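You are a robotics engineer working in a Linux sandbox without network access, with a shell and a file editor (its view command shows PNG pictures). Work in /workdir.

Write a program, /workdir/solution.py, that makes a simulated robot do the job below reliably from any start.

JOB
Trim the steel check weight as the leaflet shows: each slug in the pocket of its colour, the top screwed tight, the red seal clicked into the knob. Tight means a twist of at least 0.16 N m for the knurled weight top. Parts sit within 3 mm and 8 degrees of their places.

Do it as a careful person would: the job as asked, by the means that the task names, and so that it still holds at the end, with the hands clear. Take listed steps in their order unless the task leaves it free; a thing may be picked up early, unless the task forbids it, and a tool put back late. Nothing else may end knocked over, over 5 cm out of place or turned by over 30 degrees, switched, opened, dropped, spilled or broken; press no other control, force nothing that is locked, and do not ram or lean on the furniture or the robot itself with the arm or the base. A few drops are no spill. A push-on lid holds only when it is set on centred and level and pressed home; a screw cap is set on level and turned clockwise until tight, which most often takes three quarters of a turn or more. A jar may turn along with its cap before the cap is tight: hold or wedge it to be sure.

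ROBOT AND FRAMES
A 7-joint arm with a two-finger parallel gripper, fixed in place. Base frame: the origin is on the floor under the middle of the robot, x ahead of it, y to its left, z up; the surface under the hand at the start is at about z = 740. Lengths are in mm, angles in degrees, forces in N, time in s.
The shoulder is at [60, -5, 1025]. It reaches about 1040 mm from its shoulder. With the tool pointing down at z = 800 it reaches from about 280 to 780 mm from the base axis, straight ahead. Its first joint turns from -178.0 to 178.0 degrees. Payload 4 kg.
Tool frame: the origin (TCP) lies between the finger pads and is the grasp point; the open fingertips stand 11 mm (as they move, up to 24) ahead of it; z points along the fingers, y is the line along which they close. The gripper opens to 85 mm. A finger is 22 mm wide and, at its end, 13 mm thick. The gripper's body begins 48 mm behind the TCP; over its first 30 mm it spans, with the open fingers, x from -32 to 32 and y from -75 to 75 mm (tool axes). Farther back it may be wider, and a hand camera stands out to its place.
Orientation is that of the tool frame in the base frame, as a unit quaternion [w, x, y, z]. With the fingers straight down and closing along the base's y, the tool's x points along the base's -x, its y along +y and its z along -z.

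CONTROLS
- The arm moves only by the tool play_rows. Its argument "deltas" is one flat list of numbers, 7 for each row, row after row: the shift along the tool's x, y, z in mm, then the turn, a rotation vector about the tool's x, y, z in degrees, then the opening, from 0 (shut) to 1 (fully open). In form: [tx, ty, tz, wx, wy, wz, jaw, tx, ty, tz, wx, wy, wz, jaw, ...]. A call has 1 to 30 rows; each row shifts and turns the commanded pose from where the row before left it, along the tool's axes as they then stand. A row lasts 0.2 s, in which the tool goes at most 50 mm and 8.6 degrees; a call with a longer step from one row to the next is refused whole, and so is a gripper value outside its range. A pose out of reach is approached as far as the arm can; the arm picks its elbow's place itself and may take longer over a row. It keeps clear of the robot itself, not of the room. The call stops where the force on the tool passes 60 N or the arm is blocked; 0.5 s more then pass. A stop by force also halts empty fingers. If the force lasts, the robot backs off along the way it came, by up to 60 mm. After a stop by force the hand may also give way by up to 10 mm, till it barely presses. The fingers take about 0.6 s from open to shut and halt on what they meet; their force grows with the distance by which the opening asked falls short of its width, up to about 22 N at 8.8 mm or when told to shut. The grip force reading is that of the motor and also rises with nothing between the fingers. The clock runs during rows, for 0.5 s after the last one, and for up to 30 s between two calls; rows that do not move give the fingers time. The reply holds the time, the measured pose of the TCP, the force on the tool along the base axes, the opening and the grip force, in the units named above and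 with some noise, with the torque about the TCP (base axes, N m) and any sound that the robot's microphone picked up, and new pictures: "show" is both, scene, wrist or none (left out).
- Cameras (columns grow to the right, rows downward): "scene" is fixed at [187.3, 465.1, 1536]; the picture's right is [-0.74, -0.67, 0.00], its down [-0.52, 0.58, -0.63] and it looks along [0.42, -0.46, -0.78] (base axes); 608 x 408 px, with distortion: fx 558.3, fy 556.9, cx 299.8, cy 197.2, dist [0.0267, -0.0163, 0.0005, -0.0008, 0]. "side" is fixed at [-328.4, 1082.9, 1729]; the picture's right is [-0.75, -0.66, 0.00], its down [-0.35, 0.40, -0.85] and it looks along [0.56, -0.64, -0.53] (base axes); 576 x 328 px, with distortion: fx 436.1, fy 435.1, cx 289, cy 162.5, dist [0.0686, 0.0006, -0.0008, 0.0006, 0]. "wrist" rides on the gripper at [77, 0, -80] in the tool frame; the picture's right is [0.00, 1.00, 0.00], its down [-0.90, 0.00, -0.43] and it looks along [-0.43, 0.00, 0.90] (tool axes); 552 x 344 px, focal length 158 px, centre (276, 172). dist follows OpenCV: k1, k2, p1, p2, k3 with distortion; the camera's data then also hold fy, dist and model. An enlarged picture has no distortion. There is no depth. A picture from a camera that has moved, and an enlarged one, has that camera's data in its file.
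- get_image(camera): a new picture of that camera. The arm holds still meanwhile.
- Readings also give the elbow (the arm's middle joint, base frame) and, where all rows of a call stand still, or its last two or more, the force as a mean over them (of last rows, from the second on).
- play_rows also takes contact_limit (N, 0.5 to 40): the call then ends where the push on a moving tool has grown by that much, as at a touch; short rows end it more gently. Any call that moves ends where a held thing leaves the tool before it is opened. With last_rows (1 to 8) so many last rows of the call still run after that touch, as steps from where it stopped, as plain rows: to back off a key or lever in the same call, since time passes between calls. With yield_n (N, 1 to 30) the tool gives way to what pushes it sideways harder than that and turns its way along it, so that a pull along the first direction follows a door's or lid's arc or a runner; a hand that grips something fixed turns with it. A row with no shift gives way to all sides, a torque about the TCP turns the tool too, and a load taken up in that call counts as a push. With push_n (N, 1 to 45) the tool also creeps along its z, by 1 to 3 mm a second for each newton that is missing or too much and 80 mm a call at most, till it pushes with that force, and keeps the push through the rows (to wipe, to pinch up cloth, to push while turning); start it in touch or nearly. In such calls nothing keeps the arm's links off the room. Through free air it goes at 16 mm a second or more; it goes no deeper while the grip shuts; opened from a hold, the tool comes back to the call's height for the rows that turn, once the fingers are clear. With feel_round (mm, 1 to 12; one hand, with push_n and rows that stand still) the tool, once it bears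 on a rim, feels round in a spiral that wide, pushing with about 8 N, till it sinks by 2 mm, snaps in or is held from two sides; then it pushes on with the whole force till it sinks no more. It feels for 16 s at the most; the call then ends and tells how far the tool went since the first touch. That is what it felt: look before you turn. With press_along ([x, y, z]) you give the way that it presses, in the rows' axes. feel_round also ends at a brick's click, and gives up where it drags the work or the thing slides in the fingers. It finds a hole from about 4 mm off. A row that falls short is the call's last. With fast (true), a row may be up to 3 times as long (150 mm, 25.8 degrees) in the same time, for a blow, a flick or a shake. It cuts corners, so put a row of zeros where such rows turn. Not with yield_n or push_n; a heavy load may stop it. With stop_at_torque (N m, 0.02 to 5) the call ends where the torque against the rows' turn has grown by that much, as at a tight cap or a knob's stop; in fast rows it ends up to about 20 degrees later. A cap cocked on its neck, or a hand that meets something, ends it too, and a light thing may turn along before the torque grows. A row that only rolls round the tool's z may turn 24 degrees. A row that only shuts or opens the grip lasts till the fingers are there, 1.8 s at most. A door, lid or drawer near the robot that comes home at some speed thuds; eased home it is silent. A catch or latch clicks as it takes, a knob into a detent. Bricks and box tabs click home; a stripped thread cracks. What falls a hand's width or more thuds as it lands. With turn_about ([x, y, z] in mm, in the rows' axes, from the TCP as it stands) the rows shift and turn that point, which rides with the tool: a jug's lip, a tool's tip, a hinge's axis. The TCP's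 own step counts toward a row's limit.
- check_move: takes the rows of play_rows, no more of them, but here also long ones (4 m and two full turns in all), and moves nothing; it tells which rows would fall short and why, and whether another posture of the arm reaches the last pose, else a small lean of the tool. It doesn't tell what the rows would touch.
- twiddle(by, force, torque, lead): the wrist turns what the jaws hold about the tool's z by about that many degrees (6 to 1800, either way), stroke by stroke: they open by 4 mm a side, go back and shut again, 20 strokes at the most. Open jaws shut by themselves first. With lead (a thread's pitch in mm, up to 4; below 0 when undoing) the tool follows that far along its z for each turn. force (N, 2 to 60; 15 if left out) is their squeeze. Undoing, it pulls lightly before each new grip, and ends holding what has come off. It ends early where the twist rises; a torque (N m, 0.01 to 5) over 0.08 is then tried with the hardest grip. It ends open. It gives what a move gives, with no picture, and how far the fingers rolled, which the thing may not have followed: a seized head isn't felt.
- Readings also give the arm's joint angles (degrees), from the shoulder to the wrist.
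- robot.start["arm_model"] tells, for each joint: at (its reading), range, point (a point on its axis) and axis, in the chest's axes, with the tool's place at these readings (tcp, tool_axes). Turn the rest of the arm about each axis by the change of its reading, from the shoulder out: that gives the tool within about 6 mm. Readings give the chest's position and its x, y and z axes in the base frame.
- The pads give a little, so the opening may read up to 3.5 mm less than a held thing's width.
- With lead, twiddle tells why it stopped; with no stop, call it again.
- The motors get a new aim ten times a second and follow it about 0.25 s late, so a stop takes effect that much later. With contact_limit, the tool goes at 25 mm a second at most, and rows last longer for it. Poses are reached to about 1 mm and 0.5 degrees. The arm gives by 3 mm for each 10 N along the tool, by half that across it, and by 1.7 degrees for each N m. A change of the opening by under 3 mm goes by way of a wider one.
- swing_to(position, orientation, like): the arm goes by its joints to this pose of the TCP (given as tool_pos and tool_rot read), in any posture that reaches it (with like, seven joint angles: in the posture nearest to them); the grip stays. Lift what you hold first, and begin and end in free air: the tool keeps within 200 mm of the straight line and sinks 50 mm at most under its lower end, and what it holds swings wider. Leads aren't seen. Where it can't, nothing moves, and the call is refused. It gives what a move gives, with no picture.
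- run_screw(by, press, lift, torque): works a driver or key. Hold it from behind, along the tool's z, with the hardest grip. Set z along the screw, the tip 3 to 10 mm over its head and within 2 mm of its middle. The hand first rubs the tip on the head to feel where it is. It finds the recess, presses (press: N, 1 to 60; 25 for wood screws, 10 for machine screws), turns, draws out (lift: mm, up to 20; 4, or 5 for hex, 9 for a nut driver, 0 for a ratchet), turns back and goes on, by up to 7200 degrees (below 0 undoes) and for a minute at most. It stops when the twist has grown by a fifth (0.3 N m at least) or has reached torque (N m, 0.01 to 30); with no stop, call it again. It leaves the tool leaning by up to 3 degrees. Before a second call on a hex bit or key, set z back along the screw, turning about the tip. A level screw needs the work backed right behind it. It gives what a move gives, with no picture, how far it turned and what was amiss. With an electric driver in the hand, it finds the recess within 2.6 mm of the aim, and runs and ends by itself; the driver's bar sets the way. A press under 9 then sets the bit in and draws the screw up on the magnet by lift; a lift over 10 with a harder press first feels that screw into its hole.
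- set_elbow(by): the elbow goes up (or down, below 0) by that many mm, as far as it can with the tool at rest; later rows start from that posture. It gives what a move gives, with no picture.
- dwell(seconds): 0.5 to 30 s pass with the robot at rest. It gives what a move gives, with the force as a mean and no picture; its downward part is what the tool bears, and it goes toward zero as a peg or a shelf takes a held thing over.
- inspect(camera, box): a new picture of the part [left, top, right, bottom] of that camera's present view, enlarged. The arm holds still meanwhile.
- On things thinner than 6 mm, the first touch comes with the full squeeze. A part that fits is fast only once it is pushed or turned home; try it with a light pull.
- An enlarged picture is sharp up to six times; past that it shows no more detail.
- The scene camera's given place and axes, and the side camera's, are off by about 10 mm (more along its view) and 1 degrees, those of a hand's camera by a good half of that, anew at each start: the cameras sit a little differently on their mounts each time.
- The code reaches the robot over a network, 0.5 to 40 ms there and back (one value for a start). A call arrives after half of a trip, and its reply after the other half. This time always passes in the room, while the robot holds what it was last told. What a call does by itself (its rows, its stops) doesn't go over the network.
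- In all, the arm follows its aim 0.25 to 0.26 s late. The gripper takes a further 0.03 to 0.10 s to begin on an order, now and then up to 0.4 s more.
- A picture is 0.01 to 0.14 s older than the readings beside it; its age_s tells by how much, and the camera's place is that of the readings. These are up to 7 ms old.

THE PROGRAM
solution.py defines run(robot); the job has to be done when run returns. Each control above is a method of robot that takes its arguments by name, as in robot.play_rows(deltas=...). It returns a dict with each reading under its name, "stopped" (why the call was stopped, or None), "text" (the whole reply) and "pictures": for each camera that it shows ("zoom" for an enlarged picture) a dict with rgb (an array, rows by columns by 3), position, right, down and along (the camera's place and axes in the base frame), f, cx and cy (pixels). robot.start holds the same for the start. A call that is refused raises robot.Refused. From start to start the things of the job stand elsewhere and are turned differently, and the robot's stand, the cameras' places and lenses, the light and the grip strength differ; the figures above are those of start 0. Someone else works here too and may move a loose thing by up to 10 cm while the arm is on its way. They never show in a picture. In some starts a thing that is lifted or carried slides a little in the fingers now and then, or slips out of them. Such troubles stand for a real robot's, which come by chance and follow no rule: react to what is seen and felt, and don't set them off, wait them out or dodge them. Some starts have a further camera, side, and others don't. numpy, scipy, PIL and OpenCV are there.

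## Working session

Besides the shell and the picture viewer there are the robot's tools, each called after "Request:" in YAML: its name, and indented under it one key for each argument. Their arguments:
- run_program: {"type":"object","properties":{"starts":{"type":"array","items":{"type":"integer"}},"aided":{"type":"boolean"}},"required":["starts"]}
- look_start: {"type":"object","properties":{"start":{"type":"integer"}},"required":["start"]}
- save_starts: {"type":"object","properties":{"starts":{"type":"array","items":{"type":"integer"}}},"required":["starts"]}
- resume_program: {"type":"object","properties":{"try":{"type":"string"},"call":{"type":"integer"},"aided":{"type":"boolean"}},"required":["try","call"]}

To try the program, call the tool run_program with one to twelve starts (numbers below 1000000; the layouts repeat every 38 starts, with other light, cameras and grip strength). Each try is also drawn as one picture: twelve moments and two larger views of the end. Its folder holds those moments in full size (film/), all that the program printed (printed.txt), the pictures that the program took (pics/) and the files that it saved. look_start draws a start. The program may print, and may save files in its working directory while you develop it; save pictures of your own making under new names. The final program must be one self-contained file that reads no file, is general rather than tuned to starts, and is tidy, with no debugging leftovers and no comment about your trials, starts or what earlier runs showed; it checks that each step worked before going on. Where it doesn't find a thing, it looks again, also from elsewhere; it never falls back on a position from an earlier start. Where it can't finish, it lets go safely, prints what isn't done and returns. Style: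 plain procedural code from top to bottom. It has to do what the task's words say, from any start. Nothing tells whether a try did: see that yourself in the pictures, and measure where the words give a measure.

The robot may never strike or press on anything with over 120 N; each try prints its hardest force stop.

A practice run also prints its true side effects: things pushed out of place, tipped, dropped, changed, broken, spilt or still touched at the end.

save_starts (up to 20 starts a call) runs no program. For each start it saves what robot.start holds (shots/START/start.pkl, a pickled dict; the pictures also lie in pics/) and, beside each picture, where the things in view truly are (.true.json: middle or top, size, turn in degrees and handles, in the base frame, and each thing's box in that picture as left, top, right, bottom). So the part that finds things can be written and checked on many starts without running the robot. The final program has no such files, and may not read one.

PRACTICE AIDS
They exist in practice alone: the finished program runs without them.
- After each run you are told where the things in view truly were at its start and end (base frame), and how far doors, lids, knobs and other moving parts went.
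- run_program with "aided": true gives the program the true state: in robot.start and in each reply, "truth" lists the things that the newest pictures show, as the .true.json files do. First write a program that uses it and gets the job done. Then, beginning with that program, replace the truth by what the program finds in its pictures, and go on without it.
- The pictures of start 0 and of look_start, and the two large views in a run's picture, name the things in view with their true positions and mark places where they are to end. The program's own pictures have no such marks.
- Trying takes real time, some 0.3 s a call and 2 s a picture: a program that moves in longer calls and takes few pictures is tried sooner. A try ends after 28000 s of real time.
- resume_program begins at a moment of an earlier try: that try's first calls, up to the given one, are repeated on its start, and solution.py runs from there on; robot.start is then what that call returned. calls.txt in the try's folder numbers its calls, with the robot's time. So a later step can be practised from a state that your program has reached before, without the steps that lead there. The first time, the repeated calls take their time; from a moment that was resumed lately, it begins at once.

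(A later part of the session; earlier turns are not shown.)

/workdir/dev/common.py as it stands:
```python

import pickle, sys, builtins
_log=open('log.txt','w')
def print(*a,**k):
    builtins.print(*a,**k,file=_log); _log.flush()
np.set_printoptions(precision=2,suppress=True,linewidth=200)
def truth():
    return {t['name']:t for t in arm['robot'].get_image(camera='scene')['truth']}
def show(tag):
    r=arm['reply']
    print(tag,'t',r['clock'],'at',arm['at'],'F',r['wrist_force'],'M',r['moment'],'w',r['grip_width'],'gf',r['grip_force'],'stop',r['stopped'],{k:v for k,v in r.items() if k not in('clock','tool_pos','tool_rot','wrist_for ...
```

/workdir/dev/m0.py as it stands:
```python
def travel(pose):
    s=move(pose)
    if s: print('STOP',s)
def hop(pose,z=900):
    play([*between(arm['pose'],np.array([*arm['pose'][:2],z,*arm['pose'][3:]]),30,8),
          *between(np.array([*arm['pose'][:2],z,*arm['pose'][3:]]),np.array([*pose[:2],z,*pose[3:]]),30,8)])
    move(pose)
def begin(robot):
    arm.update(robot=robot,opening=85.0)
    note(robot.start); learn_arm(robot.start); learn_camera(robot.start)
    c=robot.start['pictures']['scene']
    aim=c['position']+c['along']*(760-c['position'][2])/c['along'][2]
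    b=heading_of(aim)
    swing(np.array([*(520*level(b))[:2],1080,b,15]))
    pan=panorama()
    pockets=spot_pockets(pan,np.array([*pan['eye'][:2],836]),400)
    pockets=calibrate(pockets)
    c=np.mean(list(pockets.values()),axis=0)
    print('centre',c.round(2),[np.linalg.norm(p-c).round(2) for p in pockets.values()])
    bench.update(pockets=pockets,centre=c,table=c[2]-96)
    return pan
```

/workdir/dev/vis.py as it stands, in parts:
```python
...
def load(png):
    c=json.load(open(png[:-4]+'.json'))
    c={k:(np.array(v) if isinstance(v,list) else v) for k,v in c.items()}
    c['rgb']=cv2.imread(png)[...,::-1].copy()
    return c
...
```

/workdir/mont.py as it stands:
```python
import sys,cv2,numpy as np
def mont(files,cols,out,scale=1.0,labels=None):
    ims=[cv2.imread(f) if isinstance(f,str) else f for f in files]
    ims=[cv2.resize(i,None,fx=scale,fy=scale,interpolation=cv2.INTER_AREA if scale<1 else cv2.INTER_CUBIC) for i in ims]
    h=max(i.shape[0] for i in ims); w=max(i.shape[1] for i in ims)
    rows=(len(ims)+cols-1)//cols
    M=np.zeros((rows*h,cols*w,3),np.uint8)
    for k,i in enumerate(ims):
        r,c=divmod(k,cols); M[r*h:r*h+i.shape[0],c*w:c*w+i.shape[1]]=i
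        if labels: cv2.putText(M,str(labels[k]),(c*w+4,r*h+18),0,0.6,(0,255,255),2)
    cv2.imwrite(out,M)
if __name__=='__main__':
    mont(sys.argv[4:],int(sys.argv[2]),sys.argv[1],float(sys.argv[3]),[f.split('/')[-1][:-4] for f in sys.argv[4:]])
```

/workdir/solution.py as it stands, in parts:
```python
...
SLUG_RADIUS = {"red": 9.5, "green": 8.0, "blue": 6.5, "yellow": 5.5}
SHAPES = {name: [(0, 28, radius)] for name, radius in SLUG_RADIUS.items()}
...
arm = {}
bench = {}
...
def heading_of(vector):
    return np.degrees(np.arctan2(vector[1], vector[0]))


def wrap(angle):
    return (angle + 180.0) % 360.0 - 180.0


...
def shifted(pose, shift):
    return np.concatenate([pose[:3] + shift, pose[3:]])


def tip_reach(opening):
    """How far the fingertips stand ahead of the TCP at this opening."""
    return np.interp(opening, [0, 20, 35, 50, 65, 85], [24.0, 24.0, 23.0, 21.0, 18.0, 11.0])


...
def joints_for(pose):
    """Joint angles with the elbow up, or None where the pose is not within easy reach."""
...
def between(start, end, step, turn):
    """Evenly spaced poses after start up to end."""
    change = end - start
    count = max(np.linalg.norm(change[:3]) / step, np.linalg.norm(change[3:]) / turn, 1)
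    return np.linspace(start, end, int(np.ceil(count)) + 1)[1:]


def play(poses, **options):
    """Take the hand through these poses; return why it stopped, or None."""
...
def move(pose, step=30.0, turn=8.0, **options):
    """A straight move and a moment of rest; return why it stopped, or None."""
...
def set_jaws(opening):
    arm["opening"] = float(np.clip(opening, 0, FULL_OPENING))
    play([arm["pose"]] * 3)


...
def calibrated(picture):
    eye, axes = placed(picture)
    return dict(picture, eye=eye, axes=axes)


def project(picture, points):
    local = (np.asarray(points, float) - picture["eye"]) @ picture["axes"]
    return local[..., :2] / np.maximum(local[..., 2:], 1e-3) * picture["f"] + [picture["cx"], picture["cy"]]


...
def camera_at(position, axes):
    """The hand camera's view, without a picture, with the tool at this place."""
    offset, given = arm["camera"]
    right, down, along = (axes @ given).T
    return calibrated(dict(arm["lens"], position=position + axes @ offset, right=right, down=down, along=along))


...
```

View /workdir/v/a.png

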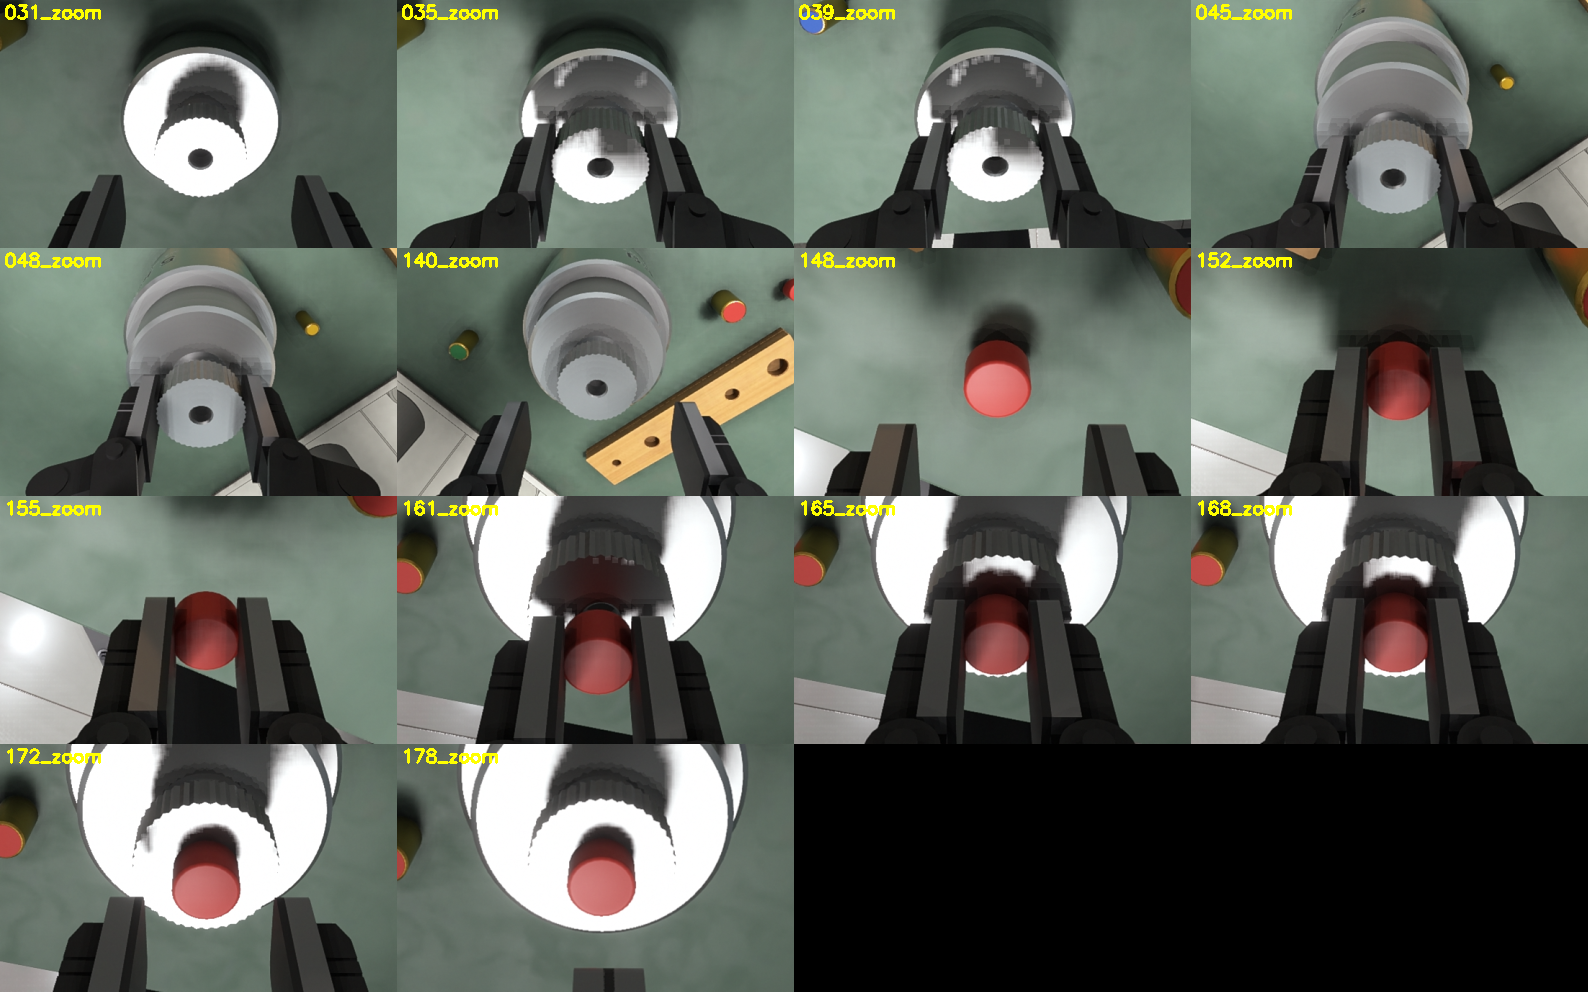

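```bash
cd /workdir; cat > dev/m3.py <<'EOF'
DATA=[]
FULL={n:n+' tipped slug' for n in SLUG_RADIUS}; FULL.update(top='knurled weight top',seal='red seal')
def snap(tag,n,P,r):
    rep=arm['robot'].inspect
    view = camera_at(arm["at"], arm["axes"])
    depth = max((P - view["eye"]) @ view["axes"][:, 2], 40.0)
    half = np.minimum(max(r * view["f"] / depth, 22) * arm["size"] / arm["size"][1], arm["size"] / 2)
    middle = np.clip(project(view, P), half, arm["size"] - half)
    reply=rep(camera='wrist',box=[int(e) for e in (*(middle-half),*(middle+half))])
    T={t['name']:t for t in reply.get('truth',[])}
    pic=calibrated(reply['pictures']['zoom'])
    t=T.get(FULL[n])
    DATA.append(dict(tag=tag,name=n,pic=pic,truth=T,at=arm['at'],axes=arm['axes'],width=arm['width']))
    if t: print(' ',tag,n,'t',arm['reply']['clock'],'rel',(arm['axes'].T@(np.array(t['centre'])-arm['at'])).round(1),'tilt',t['tilt'],t['centre'],'w',arm['width'],arm['reply']['stopped'],arm['reply'].get('heard'))
    else: print(' ',tag,n,'not seen','w',arm['width'],arm['reply']['stopped'],arm['reply'].get('heard'))
    return t
def run(robot):
    try: job(robot)
    except Exception as e: print('EXC',repr(e))
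    pickle.dump((DATA,arm['mount'],bench),open('log.pkl','wb'))
def job(robot):
    pan=begin(robot); c=bench['centre']; bench['pan']=pan
    for n in ('red','green','blue','yellow','top','seal'):
        depth={'top':13,'seal':8}.get(n,10); w=2*SHAPES[n][-1][2]; H=SHAPES[n][-1][1]; R=55 if n=='top' else 36
        T=truth()
        if FULL[n] not in T: print(n,'unseen'); continue
        t=T[FULL[n]]; ok=False
        for k in range(3):
            P=np.array(t['centre']); top=t['foot_top_z'][1]
            h=heading_of(P); arm['opening']=w+16; tz=top-depth+tip_reach(w)
            if t['tilt']>5 or joints_for(np.array([*P[:2],880,h,0])) is None or np.linalg.norm(P[:2]-c[:2])<(125 if abs(wrap(heading_of(P-c)-h-90)%180-90)>50 else 80): print(n,'skipped'); break
            hop(np.array([*P[:2],tz+30,h,0]),930 if n!='seal' else 950)
            robot.dwell(seconds=1)
            t=snap('pre',n,P,R) or truth().get(FULL[n])
            if t is None: break
            if np.linalg.norm(np.array(t['centre'])-P)<2: ok=True; break
            print('MOVED',n,P,t['centre'])
        if not ok: continue
        move(np.array([*P[:2],tz,h,0]),contact_limit=8)
        set_jaws(0); snap('shut',n,P,R)
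        off=arm['at'][2]-740
        move(shifted(arm['pose'],[0,0,30])); snap('lift',n,P+[0,0,30],R)
        if arm['width']<5: print('LOST at lift'); continue
        k=bench['pockets'].get(n,c); mouth=k[2]+(44 if n=='seal' else 0)
        hov=np.array([*k[:2],mouth+3+off,heading_of(c),0])
        hop(shifted(hov,[0,0,35]),mouth+3+off+35); snap('above',n,np.array([*k[:2],mouth+25]),R+10)
        if arm['width']<5: print('LOST on way',truth().get(FULL[n])); continue
        move(hov); t=snap('hover',n,np.array([*k[:2],mouth+15]),R)
        if arm['width']<5: print('LOST at hover',truth().get(FULL[n])); continue
        goal=hov.copy(); goal[:2]+=arm['at'][:2]-np.array(t['centre'][:2]); goal[2]=arm['pose'][2]
        move(goal)
        goal[2]=(849.5+24 if n in SLUG_RADIUS else hov[2]-14)
        move(goal,step=2,contact_limit=14 if n=='seal' else 5); snap('down',n,np.array([*k[:2],mouth+15]),R)
        if n=='top':
            set_jaws(50); p=arm['pose'].copy(); p[3]=heading_of(c)+150; move(p,turn=20); total=0
            for s in range(6):
                set_jaws(0); p=arm['pose'].copy(); h0=p[3]; p[3]=heading_of(c)-150
                play(list(between(arm['pose'],p,30,12)),push_n=4,stop_at_torque=0.28); show('turn'); total+=h0-arm['pose'][3]
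                if arm['reply']['stopped']: break
                arm['pose'][3]=p[3]+wrap(arm['pose'][3]-p[3])
                set_jaws(50); p=arm['pose'].copy(); p[3]=heading_of(c)+150; p[4]=0; p[2]=885-13+23; move(p,turn=20)
            arm['pose'][3]=heading_of(c)+wrap(arm['pose'][3]-heading_of(c))
            print('total',total)
        set_jaws(w+8); move(shifted(arm['pose'],[0,0,40])); snap('after',n,np.array([*k[:2],mouth+15]),R+10)
EOF
cat src/[a-d]_*.py dev/common.py dev/m0.py dev/m3.py > solution.py
```

```text
(no output)
```

Request:
run_program:
  starts: [1,2,4,5,7,10,11,12]
  aided: true

```text
start 1: the program ran to its end; ended at 189 s after 142 calls; force stops 0; side effects: none; picture: runs/013_start1/film.png
truly, at the start (base frame, mm): red tipped slug middle [489.0, 151.0, 754.0], turned -69.0 degrees; blue tipped slug middle [669.0, 212.0, 754.0], turned -142.0 degrees; green tipped slug middle [538.0, 211.0, 754.0], turned 73.0 degrees; yellow tipped slug middle [459.0, 214.0, 754.0], turned 75.0 degrees; knurled weight top middle [638.0, -15.0, 768.0], turned -105.0 degrees; red seal middle [481.0, 25.0, 748.0], turned 70.0 degrees; check weight body middle [585.0, 140.0, 788.0], turned -90.0 degrees; slug holder middle [595.0, 290.0, 747.0], turned -90.0 degrees; pan carrier middle [525.0, 505.0, 748.0], turned -85.0 degrees
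truly, at the end (base frame, mm): red tipped slug middle [597.0, 153.0, 834.0], turned -69.0 degrees; blue tipped slug middle [598.0, 128.0, 834.0], turned -140.0 degrees; green tipped slug middle [538.0, 211.0, 754.0], turned 73.0 degrees; yellow tipped slug middle [572.0, 153.0, 834.0], turned 60.0 degrees; knurled weight top middle [585.0, 140.0, 852.0], turned -85.0 degrees; red seal middle [585.0, 140.0, 883.0], turned 79.0 degrees; check weight body middle [585.0, 140.0, 788.0], turned -90.0 degrees; slug holder middle [595.0, 290.0, 747.0], turned -90.0 degrees; check weight leaflet middle [832.0, 131.0, 873.0], turned -91.0 degrees; round pan middle [690.0, 495.0, 753.0], turned 0.0 degrees; pan carrier middle [525.0, 505.0, 748.0], turned -85.0 degrees; power bank middle [775.0, -200.0, 748.0], turned -78.0 degrees

start 2: the program ran to its end; ended at 88 s after 85 calls; force stops 0; side effects: none; picture: runs/013_start2/film.png
truly, at the start (base frame, mm): red tipped slug middle [596.0, 137.0, 754.0], turned 78.0 degrees; blue tipped slug middle [736.0, 273.0, 754.0], turned -131.0 degrees; green tipped slug middle [547.0, 301.0, 754.0], turned -58.0 degrees; yellow tipped slug middle [608.0, 372.0, 754.0], turned -1.0 degrees; knurled weight top middle [736.0, -21.0, 768.0], turned 55.0 degrees; red seal middle [770.0, 412.0, 748.0], turned 70.0 degrees; check weight body middle [685.0, 190.0, 788.0], turned -90.0 degrees; slug holder middle [695.0, 340.0, 747.0], turned -90.0 degrees
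truly, at the end (base frame, mm): red tipped slug middle [697.0, 203.0, 834.0], turned 81.0 degrees; blue tipped slug middle [736.0, 273.0, 754.0], turned -131.0 degrees; green tipped slug middle [620.0, 266.0, 748.0], turned -12.0 degrees; yellow tipped slug middle [567.0, 282.0, 746.0], turned -32.0 degrees; knurled weight top middle [745.0, -29.0, 768.0], turned 54.0 degrees; red seal middle [770.0, 412.0, 748.0], turned 70.0 degrees; check weight body middle [685.0, 190.0, 788.0], turned -90.0 degrees; slug holder middle [695.0, 340.0, 747.0], turned -90.0 degrees; check weight leaflet middle [920.0, 138.0, 873.0], turned -90.0 degrees; round pan middle [790.0, 545.0, 753.0], turned 0.0 degrees; pan carrier middle [625.0, 555.0, 748.0], turned -85.0 degrees; power bank middle [875.0, -150.0, 748.0], turned -78.0 degrees

start 4: the program ran to its end; ended at 163 s after 122 calls; force stops 0; side effects: none; picture: runs/013_start4/film.png
truly, at the start (base frame, mm): red tipped slug middle [647.0, 369.0, 754.0], turned 74.0 degrees; blue tipped slug middle [617.0, 245.0, 754.0], turned -47.0 degrees; green tipped slug middle [671.0, 226.0, 754.0], turned -34.0 degrees; yellow tipped slug middle [497.0, 110.0, 754.0], turned 111.0 degrees; knurled weight top middle [479.0, 174.0, 768.0], turned -175.0 degrees; red seal middle [575.0, 62.0, 748.0], turned 79.0 degrees; check weight body middle [585.0, 140.0, 788.0], turned -90.0 degrees; slug holder middle [595.0, 290.0, 747.0], turned -90.0 degrees
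truly, at the end (base frame, mm): red tipped slug middle [598.0, 152.0, 834.0], turned 58.0 degrees; blue tipped slug middle [617.0, 245.0, 754.0], turned -47.0 degrees; green tipped slug middle [572.0, 128.0, 834.0], turned -39.0 degrees; yellow tipped slug middle [572.0, 153.0, 834.0], turned 112.0 degrees; knurled weight top middle [585.0, 140.0, 852.0], turned 180.0 degrees; red seal middle [575.0, 62.0, 748.0], turned 79.0 degrees; check weight body middle [585.0, 140.0, 788.0], turned -90.0 degrees; slug holder middle [595.0, 290.0, 747.0], turned -90.0 degrees; check weight leaflet middle [868.0, 146.0, 873.0], turned -91.0 degrees; round pan middle [690.0, 495.0, 753.0], turned 0.0 degrees; pan carrier middle [525.0, 505.0, 748.0], turned -85.0 degrees; power bank middle [775.0, -200.0, 748.0], turned -78.0 degrees

start 5: the program ran to its end; ended at 213 s after 146 calls; force stops 0; side effects: none; picture: runs/013_start5/film.png
truly, at the start (base frame, mm): red tipped slug middle [433.0, 529.0, 754.0], turned 105.0 degrees; blue tipped slug middle [592.0, 393.0, 754.0], turned 61.0 degrees; green tipped slug middle [317.0, 384.0, 754.0], turned -144.0 degrees; yellow tipped slug middle [470.0, 569.0, 754.0], turned 50.0 degrees; knurled weight top middle [590.0, 473.0, 768.0], turned 174.0 degrees; red seal middle [320.0, 466.0, 748.0], turned -17.0 degrees; check weight body middle [410.0, 435.0, 788.0], turned 0.0 degrees
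truly, at the end (base frame, mm): red tipped slug middle [396.0, 444.0, 834.0], turned 100.0 degrees; blue tipped slug middle [421.0, 443.0, 834.0], turned 71.0 degrees; green tipped slug middle [420.0, 418.0, 834.0], turned -147.0 degrees; yellow tipped slug middle [395.0, 419.0, 834.0], turned 46.0 degrees; knurled weight top middle [408.0, 431.0, 852.0], turned 46.0 degrees; red seal middle [320.0, 466.0, 748.0], turned -17.0 degrees; check weight body middle [408.0, 431.0, 788.0], turned -2.0 degrees; slug holder middle [260.0, 445.0, 747.0], turned 0.0 degrees; check weight leaflet middle [391.0, 703.0, 873.0], turned -1.0 degrees; round pan middle [55.0, 540.0, 753.0], turned 90.0 degrees; pan carrier middle [45.0, 375.0, 748.0], turned 5.0 degrees; power bank middle [750.0, 625.0, 748.0], turned 12.0 degrees

start 7: the program ran to its end; ended at 112 s after 101 calls; force stops 0; side effects: none; picture: runs/013_start7/film.png
truly, at the start (base frame, mm): red tipped slug middle [463.0, 199.0, 754.0], turned 165.0 degrees; blue tipped slug middle [560.0, 314.0, 754.0], turned -67.0 degrees; green tipped slug middle [653.0, 241.0, 754.0], turned -169.0 degrees; yellow tipped slug middle [642.0, 114.0, 754.0], turned -8.0 degrees; knurled weight top middle [649.0, -29.0, 768.0], turned -31.0 degrees; red seal middle [510.0, 397.0, 748.0], turned 81.0 degrees; check weight body middle [527.0, 159.0, 788.0], turned -45.0 degrees; slug holder middle [428.0, 272.0, 747.0], turned -45.0 degrees; check weight leaflet middle [724.0, 365.0, 873.0], turned -46.0 degrees; round pan middle [350.0, 484.0, 753.0], turned 45.0 degrees; pan carrier middle [226.0, 375.0, 748.0], turned -40.0 degrees
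truly, at the end (base frame, mm): red tipped slug middle [463.0, 199.0, 754.0], turned 165.0 degrees; blue tipped slug middle [560.0, 314.0, 754.0], turned -67.0 degrees; green tipped slug middle [576.0, 297.0, 754.0], turned -165.0 degrees; yellow tipped slug middle [509.0, 159.0, 834.0], turned 0.0 degrees; knurled weight top middle [613.0, -111.0, 768.0], turned -61.0 degrees; red seal middle [525.0, 157.0, 844.0], turned 64.0 degrees; check weight body middle [527.0, 159.0, 788.0], turned -45.0 degrees; slug holder middle [428.0, 272.0, 747.0], turned -45.0 degrees; check weight leaflet middle [724.0, 365.0, 873.0], turned -46.0 degrees; round pan middle [350.0, 484.0, 753.0], turned 45.0 degrees; pan carrier middle [226.0, 375.0, 748.0], turned -40.0 degrees; power bank middle [902.0, 53.0, 748.0], turned -33.0 degrees

start 10: the program ran to its end; ended at 210 s after 162 calls; force stops 0; side effects: none; picture: runs/013_start10/film.png
truly, at the start (base frame, mm): red tipped slug middle [688.0, 162.0, 754.0], turned -162.0 degrees; blue tipped slug middle [635.0, 394.0, 754.0], turned 36.0 degrees; green tipped slug middle [474.0, 173.0, 754.0], turned -121.0 degrees; yellow tipped slug middle [500.0, 400.0, 754.0], turned 110.0 degrees; knurled weight top middle [514.0, -34.0, 768.0], turned -2.0 degrees; red seal middle [459.0, 234.0, 748.0], turned -65.0 degrees; check weight body middle [585.0, 140.0, 788.0], turned -90.0 degrees
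truly, at the end (base frame, mm): red tipped slug middle [598.0, 152.0, 834.0], turned -160.0 degrees; blue tipped slug middle [598.0, 128.0, 834.0], turned 19.0 degrees; green tipped slug middle [573.0, 128.0, 834.0], turned -121.0 degrees; yellow tipped slug middle [572.0, 152.0, 834.0], turned 81.0 degrees; knurled weight top middle [585.0, 140.0, 852.0], turned 18.0 degrees; red seal middle [585.0, 140.0, 882.0], turned -79.0 degrees; check weight body middle [585.0, 140.0, 788.0], turned -90.0 degrees; slug holder middle [595.0, 290.0, 747.0], turned -90.0 degrees; check weight leaflet middle [867.0, 124.0, 873.0], turned -88.0 degrees; round pan middle [690.0, 495.0, 753.0], turned 0.0 degrees; pan carrier middle [525.0, 505.0, 748.0], turned -85.0 degrees; power bank middle [775.0, -200.0, 748.0], turned -78.0 degrees

start 11: the program ran to its end; ended at 207 s after 162 calls; force stops 0; side effects: none; picture: runs/013_start11/film.png
truly, at the start (base frame, mm): red tipped slug middle [472.0, 397.0, 754.0], turned -73.0 degrees; blue tipped slug middle [661.0, 137.0, 754.0], turned -55.0 degrees; green tipped slug middle [527.0, 356.0, 754.0], turned 90.0 degrees; yellow tipped slug middle [536.0, 10.0, 754.0], turned -144.0 degrees; knurled weight top middle [520.0, -122.0, 768.0], turned -149.0 degrees; red seal middle [650.0, 188.0, 748.0], turned -142.0 degrees
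truly, at the end (base frame, mm): red tipped slug middle [547.0, 153.0, 834.0], turned -102.0 degrees; blue tipped slug middle [547.0, 127.0, 834.0], turned -49.0 degrees; green tipped slug middle [522.0, 128.0, 834.0], turned 73.0 degrees; yellow tipped slug middle [522.0, 153.0, 834.0], turned -133.0 degrees; knurled weight top middle [535.0, 140.0, 852.0], turned -117.0 degrees; red seal middle [535.0, 140.0, 882.0], turned -143.0 degrees; check weight body middle [535.0, 140.0, 788.0], turned -90.0 degrees; slug holder middle [545.0, 290.0, 747.0], turned -90.0 degrees; check weight leaflet middle [807.0, 112.0, 873.0], turned -92.0 degrees; round pan middle [640.0, 495.0, 753.0], turned 0.0 degrees; pan carrier middle [475.0, 505.0, 748.0], turned -85.0 degrees; power bank middle [725.0, -200.0, 748.0], turned -78.0 degrees

start 12: the program ran to its end; ended at 189 s after 142 calls; force stops 0; side effects: none; picture: runs/013_start12/film.png
truly, at the start (base frame, mm): red tipped slug middle [500.0, 274.0, 754.0], turned -159.0 degrees; blue tipped slug middle [478.0, 207.0, 754.0], turned 78.0 degrees; green tipped slug middle [676.0, 283.0, 754.0], turned 127.0 degrees; yellow tipped slug middle [706.0, 249.0, 754.0], turned 123.0 degrees; knurled weight top middle [673.0, -41.0, 768.0], turned 179.0 degrees; red seal middle [598.0, 37.0, 748.0], turned -150.0 degrees; check weight body middle [585.0, 190.0, 788.0], turned -90.0 degrees; slug holder middle [595.0, 340.0, 747.0], turned -90.0 degrees; pan carrier middle [525.0, 555.0, 748.0], turned -85.0 degrees
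truly, at the end (base frame, mm): red tipped slug middle [500.0, 274.0, 754.0], turned -159.0 degrees; blue tipped slug middle [598.0, 178.0, 834.0], turned 74.0 degrees; green tipped slug middle [572.0, 178.0, 834.0], turned 118.0 degrees; yellow tipped slug middle [573.0, 202.0, 834.0], turned 121.0 degrees; knurled weight top middle [585.0, 190.0, 852.0], turned -159.0 degrees; red seal middle [585.0, 190.0, 883.0], turned -135.0 degrees; check weight body middle [585.0, 190.0, 788.0], turned -90.0 degrees; slug holder middle [595.0, 340.0, 747.0], turned -90.0 degrees; check weight leaflet middle [855.0, 188.0, 873.0], turned -85.0 degrees; round pan middle [690.0, 545.0, 753.0], turned 0.0 degrees; pan carrier middle [525.0, 555.0, 748.0], turned -85.0 degrees; power bank middle [775.0, -150.0, 748.0], turned -78.0 degrees
```

```bash
cd /workdir; for s in 1 2 4 5 7 10 11 12; do echo "== $s"; python3 - <<EOF
import re
out=[];cur=''
for l in open('runs/013_start$s/log.txt'):
    l=l.rstrip()
    if l.startswith('  pre') or l.startswith('DBG') or l.startswith('centre'): continue
    m=re.match(r'  (\w+) (\w+) t \S+ rel \[(.*?)\] tilt (\d+) (\[.*?\]) w (\S+) (.*)',l)
    if m:
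        tag,n,rel,tilt,c,w,rest=m.groups()
        if tag=='shut': print('\n'+n,end=': ')
        if tag=='after': print('after',c,tilt,end='');continue
        print(tag[:2],'(',' '.join(rel.split()),')',tilt,w if tag=='shut' or float(w)<5 else '','STOP' if 'stopped' in rest else '','snap' if 'snap' in rest else '',end='| ')
    elif l.startswith('turn'):
        m=re.search(r'at \[(.*?)\] F (\[.*?\]) M (\[.*?\])',l)
        if 'stopped' in l: print('\n   ',m.groups(),end='')
    else: print('\n   ',l[:200],end='')
print()
EOF
done
```

```text
== 1

red: sh ( 1.8 0.1 28.3 ) 0 18.7  | li ( 2.1 0.2 28.3 ) 0   | ab ( 0.9 0.5 28.7 ) 0   | ho ( 1.9 0.1 28.4 ) 0   | do ( 1.4 -0.1 29. ) 0   | after [597.0, 153.0, 834.0] 0
    green skipped
blue: sh ( 2.7 0.3 28.6 ) 0 13.4  | li ( 2. 0.2 28. ) 0   | ab ( 1.9 0.1 28.2 ) 0   | ho ( 1.6 -0.5 27.8 ) 0   | do ( 2.3 0.1 28.4 ) 0   | after [598.0, 128.0, 834.0] 0
yellow: sh ( 0.9 0.1 29.7 ) 0 11.0  | li ( 0.8 -0.3 29.9 ) 0   | ab ( 1. -0.1 29.2 ) 0   | ho ( 0.7 0.5 29.7 ) 0   | do ( 0.5 0. 29.5 ) 0   | after [572.0, 153.0, 834.0] 0
top: sh ( -0.2 0.3 36.5 ) 0 35.5  | li ( -1.1 -0.1 36.2 ) 0   | ab ( -0.9 -0.6 39.7 ) 0   | ho ( -1. -0.4 38.7 ) 0   | do ( -1.1 0.2 38.8 ) 1  STOP | 
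    ('585.4 140.2 892.9', '[-1.2, -2.1, 0.9]', '[0.02, -0.07, -0.19]')
    total 1078.3119917452766after [585.0, 140.0, 852.0] 0
seal: sh ( -1.7 0.2 25. ) 1 15.5  | li ( -1.8 -0.1 24.9 ) 1   | ab ( -1.5 0. 25.4 ) 1   | ho ( -1.7 0.1 25.6 ) 1   | do ( -1.8 -0.3 25.2 ) 1   | after [585.0, 140.0, 883.0] 0
== 2

red: sh ( -0.6 0.2 26.6 ) 0 19.2  | li ( 0.1 -0.5 26.7 ) 0   | ab ( -0.3 -0.4 26.9 ) 0   | ho ( -0.4 -0.2 26.9 ) 0   | do ( 0.4 0.5 27.1 ) 0   | after [697.0, 203.0, 834.0] 0
green: sh ( -0.7 -0.2 28.8 ) 1 16.2  | li ( -0.8 -0.5 28.7 ) 1   | ab ( -27.7 -99.9 170.1 ) 90 0.0 STOP | 
    LOST on way {'name': 'green tipped slug', 'centre': [620.0, 266.0, 748.0], 'size': [16.0, 16.0, 28.0], 'yaw': -12.0, 'tilt': 90, 'foot_top_z': [737.0, 759.0]}
    blue skipped
yellow: sh ( 0.7 -0.3 28. ) 1 11.1  | li ( 0.3 -0.9 28. ) 1   | ab ( -78.4 -102.2 169.6 ) 90 0.0  | 
    LOST on way {'name': 'yellow tipped slug', 'centre': [567.0, 282.0, 746.0], 'size': [11.0, 11.0, 28.0], 'yaw': -32.0, 'tilt': 90, 'foot_top_z': [738.0, 753.0]}
top: sh ( -2.4 -0.8 38.4 ) 0 35.2  | li ( 6.1 10.8 68.8 ) 0   | ab ( -3.5 226.1 173. ) 0 0.1  | 
    LOST on way {'name': 'knurled weight top', 'centre': [745.0, -29.0, 768.0], 'size': [72.0, 72.0, 56.0], 'yaw': 54.0, 'tilt': 0, 'foot_top_z': [740.0, 796.0]}
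    seal skipped
== 4

red: sh ( -0.5 -0. 28.1 ) 0 18.8  | li ( -0.7 0. 28.4 ) 0   | ab ( -0.4 -0.2 28.1 ) 1   | ho ( -0.1 -0.1 28.5 ) 1   | do ( -0.8 0.5 28.6 ) 1   | after [598.0, 152.0, 834.0] 0
green: sh ( -0. 0. 28.5 ) 0 16.0  | li ( 0.2 0.3 28.7 ) 0   | ab ( 0. 0.1 27.8 ) 0   | ho ( 0.4 0.1 28.9 ) 0   | do ( 0.2 -0.2 28.4 ) 0   | after [572.0, 128.0, 834.0] 0
    blue skipped
yellow: sh ( 0.1 -0.4 32. ) 1 11.3  | li ( 0.2 -0.3 32.6 ) 1   | ab ( 0. -0. 32.5 ) 1   | ho ( -0.3 0.2 31.7 ) 1   | do ( -0.4 -0.1 32.2 ) 1   | after [572.0, 153.0, 834.0] 0
top: sh ( 0.2 0.1 37.6 ) 0 35.6  | li ( 0.7 0.1 37.3 ) 0   | ab ( 0.9 -0.1 37.1 ) 0   | ho ( 0.9 0.1 37.6 ) 0   | do ( 0.5 0.1 37.3 ) 0  STOP | 
    ('585.8 140.  891.5', '[-0.3, 1.4, -0.9]', '[-0.1, 0.04, -0.21]')
    total 1078.6000126025283after [585.0, 140.0, 852.0] 0
    seal skipped
== 5

red: sh ( -0. 0.1 27.7 ) 0 19.0  | li ( 0.2 0.1 28.3 ) 0   | ab ( -0.2 0.5 27.4 ) 0   | ho ( 0.2 -0.1 28.3 ) 0   | do ( -0.4 0.6 27.9 ) 0   | after [397.0, 448.0, 834.0] 0
green: sh ( -0.3 0. 28.5 ) 2 15.8  | li ( -0.6 -0.4 28.3 ) 2   | ab ( -1.2 0.2 28.1 ) 2   | ho ( -0. -0.2 27.8 ) 2   | do ( -0.6 0.2 27.6 ) 2   | after [423.0, 423.0, 834.0] 0
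blue: sh ( 0.1 -0.4 27.9 ) 0 13.4  | li ( 0.2 0.3 28. ) 0   | ab ( 0.3 0.6 28.3 ) 0   | ho ( 0.4 0.5 28.1 ) 0   | do ( 0.5 0.4 27.8 ) 0   | after [422.0, 448.0, 834.0] 0
yellow: sh ( 1.2 -0.4 28.5 ) 0 11.4  | li ( 0.8 0.6 27.8 ) 0   | ab ( 1.5 -0. 28.2 ) 0   | ho ( 0.8 -0.1 28.6 ) 0   | do ( 1.4 0.3 28.1 ) 0   | after [397.0, 423.0, 834.0] 0
top: sh ( 4.7 0.1 38.5 ) 0 36.0  | li ( 4.5 -0.7 38.1 ) 0   | ab ( 4.3 0.4 38.1 ) 0   | ho ( 4.5 -0.3 38.2 ) 0   | do ( 4.8 -0.4 38.1 ) 0  STOP | 
    ('406.6 433.1 888.2', '[1.4, -0.9, -0.4]', '[-0.07, 0.12, -0.27]')
    total 1452.0887015780124after [408.0, 431.0, 852.0] 0
    seal skipped
== 7

    red skipped
    MOVED green [653. 241. 754.] [576.0, 297.0, 754.0]
green: sh ( -0.2 -0.2 37.8 ) 0 0.1  | li ( -3. -0.3 48.8 ) 0 0.1 STOP | 
    LOST at lift
blue: sh ( 1. -1.5 38.8 ) 0 0.1  | li ( 2.2 -0.1 67.3 ) 0 0.1  | 
    LOST at lift
yellow: sh ( 3.4 -0. 27.1 ) 1 11.1  | li ( 4. -0.6 27.2 ) 1   | ab ( 4. -0.5 27.4 ) 1   | ho ( 4.2 -0.7 27.4 ) 1   | do ( 4. 0.4 27.6 ) 1   | after [509.0, 159.0, 834.0] 0
top: sh ( -2.3 0.4 36.8 ) 0 35.6  | li ( -2.2 -0.5 36.7 ) 0   | ab ( 7.5 283.1 170.4 ) 0 0.1 STOP | 
    LOST on way {'name': 'knurled weight top', 'centre': [613.0, -111.0, 768.0], 'size': [72.0, 72.0, 56.0], 'yaw': -61.0, 'tilt': 0, 'foot_top_z': [740.0, 796.0]}
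seal: sh ( -0.9 0.3 26. ) 1 15.5  | li ( -0.6 -0.2 26. ) 1   | ab ( -0.7 -0.1 26.6 ) 1   | ho ( -0.3 -0.8 26.7 ) 1   | do ( -0.4 0.3 26.4 ) 1   | after [525.0, 157.0, 844.0] 0
== 10

red: sh ( -0.4 0.1 27.5 ) 0 18.7  | li ( -0.3 0.1 27.8 ) 0   | ab ( -0. 0.3 27.4 ) 0   | ho ( -0.3 -0.5 27.7 ) 0   | do ( -0.1 0.4 27.2 ) 0  STOP | after [598.0, 152.0, 834.0] 0
green: sh ( -1.7 0.4 28.5 ) 0 15.9  | li ( -2. -0.2 28.6 ) 0   | ab ( -2.2 -0.5 28.4 ) 0   | ho ( -2.1 0.6 29. ) 0   | do ( -1.8 0.1 28.4 ) 0   | after [573.0, 128.0, 834.0] 0
blue: sh ( -2.6 -0.1 27.1 ) 0 13.2  | li ( -3. 0.2 27.3 ) 0   | ab ( -2. -0.2 27.3 ) 0   | ho ( -2.1 -0.1 27.2 ) 0   | do ( -3.1 0. 27. ) 0  STOP | after [598.0, 127.0, 834.0] 0
yellow: sh ( 1. -0.3 27.7 ) 0 11.2  | li ( 0.6 -0.2 27.5 ) 0   | ab ( 1.5 0.3 27.3 ) 0   | ho ( 0.7 0.4 27.8 ) 0   | do ( 1. 0.1 27.2 ) 0   | after [572.0, 152.0, 834.0] 0
top: sh ( 0. 0.3 35.6 ) 0 35.9  | li ( 0. -0.2 36. ) 0   | ab ( 0.2 0.7 35.7 ) 0   | ho ( 0.3 0.7 35.7 ) 0   | do ( 0. 0.1 35.2 ) 0  STOP | 
    ('585.5 139.6 891.1', '[-0.6, 0.4, 0.7]', '[0.06, 0.0, -0.27]')
    total 1079.5242514189104after [585.0, 140.0, 852.0] 0
seal: sh ( 0.4 -0.9 25.7 ) 3 15.8  | li ( 0.1 0.1 25.8 ) 2   | ab ( 0.6 -0.5 26.4 ) 2   | ho ( 0.9 -0.5 25.8 ) 2   | do ( 0.6 -0.2 26. ) 1   snap| after [585.0, 140.0, 882.0] 0
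== 11

red: sh ( 0.1 0.5 28.4 ) 0 18.8  | li ( -0.4 0.2 28.2 ) 0   | ab ( -0.5 -0.1 28.3 ) 0   | ho ( -0.3 -0.4 28.7 ) 0   | do ( -0.3 0.4 28.8 ) 0   | after [547.0, 153.0, 834.0] 0
green: sh ( 0.5 -0.2 27.7 ) 0 15.7  | li ( 0.6 -0.1 28.3 ) 0   | ab ( 0.3 -0.3 27.5 ) 0   | ho ( 0.3 -0.2 27.6 ) 0   | do ( 0.3 -0.5 27.4 ) 0   | after [522.0, 128.0, 834.0] 0
blue: sh ( 0.1 0. 28.2 ) 0 13.0  | li ( 0.5 -0.3 28.5 ) 0   | ab ( 0.9 0.1 28.6 ) 1   | ho ( 0.4 -0.7 28.3 ) 1   | do ( 0.4 -0.1 28.5 ) 1   | after [547.0, 127.0, 834.0] 0
yellow: sh ( 0.7 -0.3 27.6 ) 1 11.2  | li ( 0.7 0.3 26.9 ) 0   | ab ( 1.2 -0.1 27.9 ) 0   | ho ( 1. 0.2 27.2 ) 0   | do ( 1.4 0.5 27.5 ) 0   | after [522.0, 153.0, 834.0] 0
top: sh ( 0.8 0.3 37.9 ) 0 35.8  | li ( 0.8 0.1 37.9 ) 0   | ab ( 0.7 0.3 38.1 ) 0   | ho ( 0.3 0.3 38.1 ) 0   | do ( 0.4 0.1 37.9 ) 0  STOP | 
    ('535.1 140.  892.9', '[-0.9, -0.3, 0.4]', '[0.01, -0.01, -0.28]')
    total 1080.469921113048after [535.0, 140.0, 852.0] 0
seal: sh ( -1.4 0.1 24.4 ) 1 15.6  | li ( -1. 0.3 25. ) 1   | ab ( -1.5 0.2 24.7 ) 1   | ho ( -0.5 0.3 25.3 ) 1   | do ( -1. 0.3 24.7 ) 1   snap| after [535.0, 140.0, 882.0] 0
== 12

    red skipped
green: sh ( 0.7 -0.2 29.8 ) 0 16.0  | li ( 1.3 0.2 30.3 ) 0   | ab ( 0.1 0.4 30.2 ) 0   | ho ( 1.2 0.1 29.2 ) 0   | do ( 1.2 -0.3 29.4 ) 0   | after [572.0, 178.0, 834.0] 0
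blue: sh ( 0.3 -0.4 28.5 ) 1 13.2  | li ( 0.3 0.5 28.9 ) 1   | ab ( -0.4 -0.1 28.4 ) 1   | ho ( 0. 0.1 28.1 ) 1   | do ( 0.3 -0.2 28.2 ) 1   | after [598.0, 178.0, 834.0] 0
yellow: sh ( 0.4 0.6 28.3 ) 1 11.1  | li ( 0.4 0.4 28.6 ) 1   | ab ( 0.3 0.1 28.1 ) 1   | ho ( -0.1 -0.4 28.1 ) 1   | do ( -0.2 -0.3 28.1 ) 1   | after [573.0, 202.0, 834.0] 0
top: sh ( -0.1 -0.2 38.4 ) 0 35.8  | li ( -0.4 0.3 38.9 ) 0   | ab ( -0.3 0.3 38.3 ) 0   | ho ( -0.5 -0.3 38.3 ) 0   | do ( -0.7 0.3 38.4 ) 0  STOP | 
    ('585.3 189.8 892.5', '[-0.5, 0.6, 1.2]', '[-0.06, -0.01, 0.06]')
    total 1082.24279305651after [585.0, 190.0, 852.0] 0
seal: sh ( 0.3 0.1 23.3 ) 0 15.4  | li ( -0.3 -0. 24.4 ) 0   | ab ( -0.7 0.1 23.6 ) 0   | ho ( 0.6 -0.3 23.6 ) 0   | do ( 0. 0.1 23.7 ) 0   | after [585.0, 190.0, 883.0] 0
```

```bash
cd /workdir; cat runs/013_start2/log.txt | cut -c1-260 | tail -22; tail -42 runs/013_start2/calls.txt | cut -c1-220; grep -n "LOST" -B4 runs/013_start7/log.txt | cut -c1-300 | tail -7
```

```text
  lift red t 38.7 rel [ 0.1 -0.5 26.7] tilt 0 [596.0, 138.0, 783.0] w 19.2 None None
  above red t 42.0 rel [-0.3 -0.4 26.9] tilt 0 [697.0, 204.0, 889.0] w 19.2 None None
  hover red t 43.2 rel [-0.4 -0.2 26.9] tilt 0 [697.0, 203.0, 853.0] w 19.2 None None
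  down red t 45.5 rel [ 0.4  0.5 27.1] tilt 0 [698.0, 203.0, 846.0] w 19.2 None None
  after red t 48.0 rel [-0.5 -1.5 79.8] tilt 0 [697.0, 203.0, 834.0] w 26.7 None None
  pre green t 51.6 rel [-0.4 -0.9 57.7] tilt 0 [547.0, 301.0, 754.0] w 32.1 None None
  shut green t 56.6 rel [-0.7 -0.2 28.8] tilt 1 [547.0, 300.0, 754.0] w 16.2 None None
  lift green t 57.6 rel [-0.8 -0.5 28.7] tilt 1 [546.0, 301.0, 784.0] w 16.2 None None
  above green t 60.9 rel [-27.7 -99.9 170.1] tilt 90 [620.0, 266.0, 748.0] w 0.0 stopped in row 1: the held thing left the tool; the commanded pose is now the measured one None
LOST on way {'name': 'green tipped slug', 'centre': [620.0, 266.0, 748.0], 'size': [16.0, 16.0, 28.0], 'yaw': -12.0, 'tilt': 90, 'foot_top_z': [737.0, 759.0]}
blue skipped
  pre yellow t 64.7 rel [ 0.5 -1.6 59.2] tilt 0 [608.0, 372.0, 754.0] w 26.7 None None
  shut yellow t 69.7 rel [ 0.7 -0.3 28. ] tilt 1 [609.0, 372.0, 754.0] w 11.1 None None
  lift yellow t 70.8 rel [ 0.3 -0.9 28. ] tilt 1 [608.0, 371.0, 785.0] w 11.1 None None
  above yellow t 74.5 rel [ -78.4 -102.2  169.6] tilt 90 [567.0, 282.0, 746.0] w 0.0 None None
LOST on way {'name': 'yellow tipped slug', 'centre': [567.0, 282.0, 746.0], 'size': [11.0, 11.0, 28.0], 'yaw': -32.0, 'tilt': 90, 'foot_top_z': [738.0, 753.0]}
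  pre top t 78.5 rel [-1.9  0.8 68.9] tilt 0 [736.0, -21.0, 768.0] w 52.0 None None
  shut top t 83.5 rel [-2.4 -0.8 38.4] tilt 0 [736.0, -20.0, 768.0] w 35.2 None None
  lift top t 84.5 rel [ 6.1 10.8 68.8] tilt 0 [745.0, -30.0, 768.0] w 15.3 None None
  above top t 87.9 rel [ -3.5 226.1 173. ] tilt 0 [745.0, -29.0, 768.0] w 0.1 None None
LOST on way {'name': 'knurled weight top', 'centre': [745.0, -29.0, 768.0], 'size': [72.0, 72.0, 56.0], 'yaw': 54.0, 'tilt': 0, 'foot_top_z': [740.0, 796.0]}
seal skipped
44 51.6 s play_rows
45 53.1 s dwell
46 53.1 s inspect
47 55.1 s play_rows
48 56.6 s play_rows
49 56.6 s inspect
50 57.6 s play_rows
51 57.6 s inspect
52 60.2 s play_rows
53 60.9 s play_rows
54 60.9 s inspect
55 60.9 s get_image
56 61.0 s get_image
57 61.0 s get_image
58 63.1 s play_rows
59 64.7 s play_rows
60 66.2 s dwell
61 66.2 s inspect
62 68.2 s play_rows
63 69.7 s play_rows
64 69.7 s inspect
65 70.8 s play_rows
66 70.9 s inspect
67 73.6 s play_rows
68 74.5 s play_rows
69 74.5 s inspect
70 74.6 s get_image
71 74.6 s get_image
72 77.0 s play_rows
73 78.5 s play_rows
74 80.0 s dwell
75 80.1 s inspect
76 82.0 s play_rows
77 83.5 s play_rows
78 83.6 s inspect
79 84.5 s play_rows
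80 84.5 s inspect
81 85.5 s play_rows
82 87.9 s play_rows
83 87.9 s inspect
84 87.9 s get_image
85 88.0 s get_image
13:LOST at lift
--
21-  pre top t 79.7 rel [-0.6 -1.6 67.6] tilt 0 [649.0, -29.0, 768.0] w 52.4 None None
22-  shut top t 84.7 rel [-2.3  0.4 36.8] tilt 0 [648.0, -31.0, 768.0] w 35.6 None None
23-  lift top t 85.8 rel [-2.2 -0.5 36.7] tilt 0 [648.0, -29.0, 799.0] w 35.6 None None
24-  above top t 89.6 rel [  7.5 283.1 170.4] tilt 0 [613.0, -111.0, 768.0] w 0.1 stopped in row 2: the held thing left the tool; the commanded pose is now the measured one None
25:LOST on way {'name': 'knurled weight top', 'centre': [613.0, -111.0, 768.0], 'size': [72.0, 72.0, 56.0], 'yaw': -61.0, 'tilt': 0, 'foot_top_z': [740.0, 796.0]}
```

View /workdir/runs/013_start2/film.png

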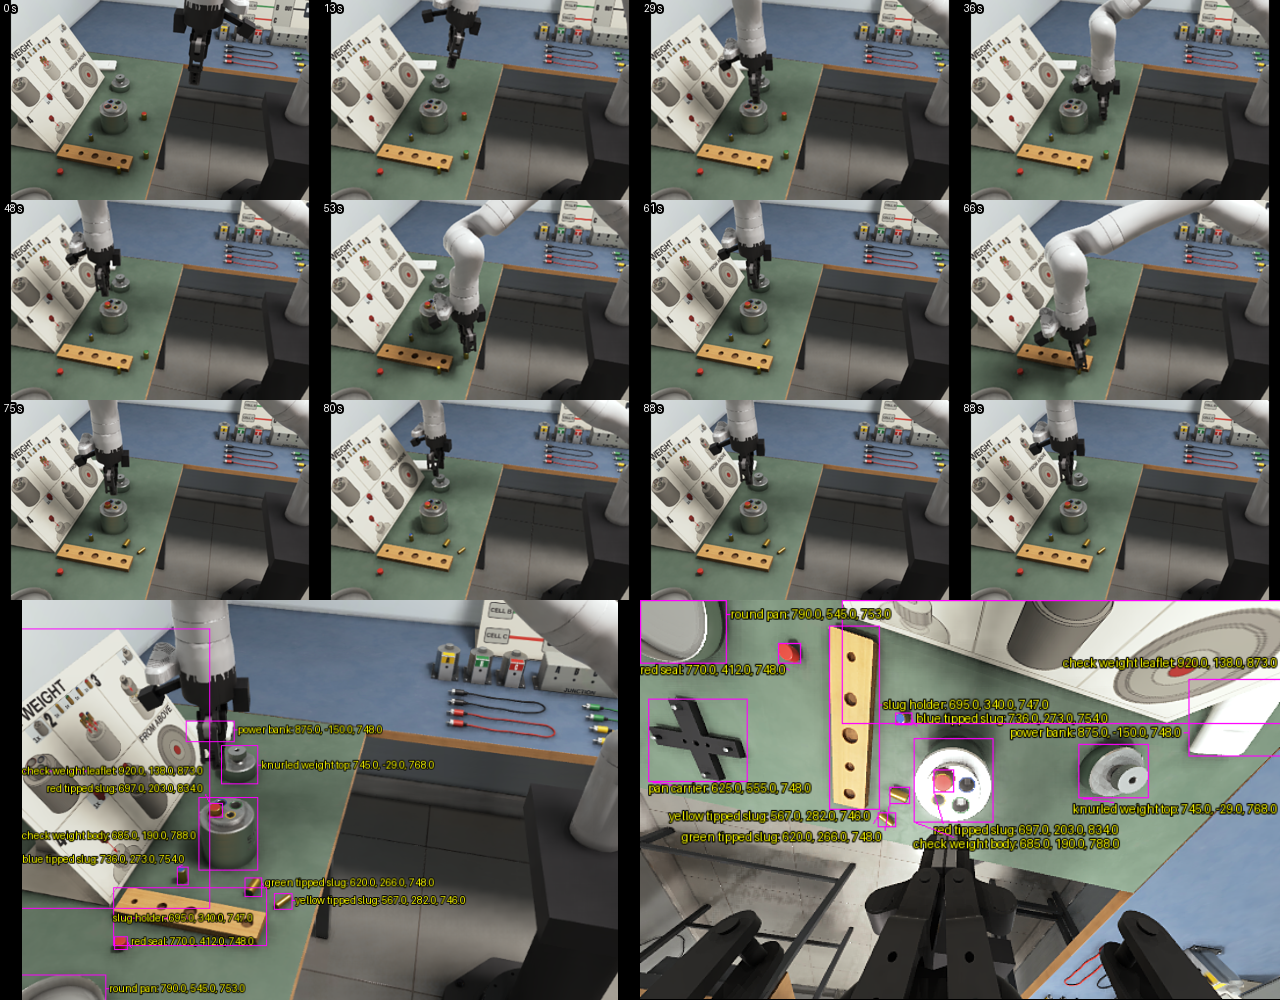

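```bash
cd /workdir; cat > t.py <<'EOF'
import pickle,numpy as np,cv2
from mont import mont
ims=[];lab=[]
for s in (1,4,5,10,11,12):
    D,m,b=pickle.load(open(f'runs/013_start{s}/log.pkl','rb'))
    for tag,n in (('hover','green' if s!=1 else 'blue'),('hover','yellow'),('after','yellow'),('hover','top'),('hover','seal')):
        d=[d for d in D if d['tag']==tag and d['name']==n]
        ims.append(d[0]['pic']['rgb'][:,110:440,::-1] if d else np.zeros((9,9,3),np.uint8)); lab.append(f'{s} {n}')
mont(ims,5,'v/a.png',0.85,lab)
EOF
python3 t.py
```

```text
(no output)
```

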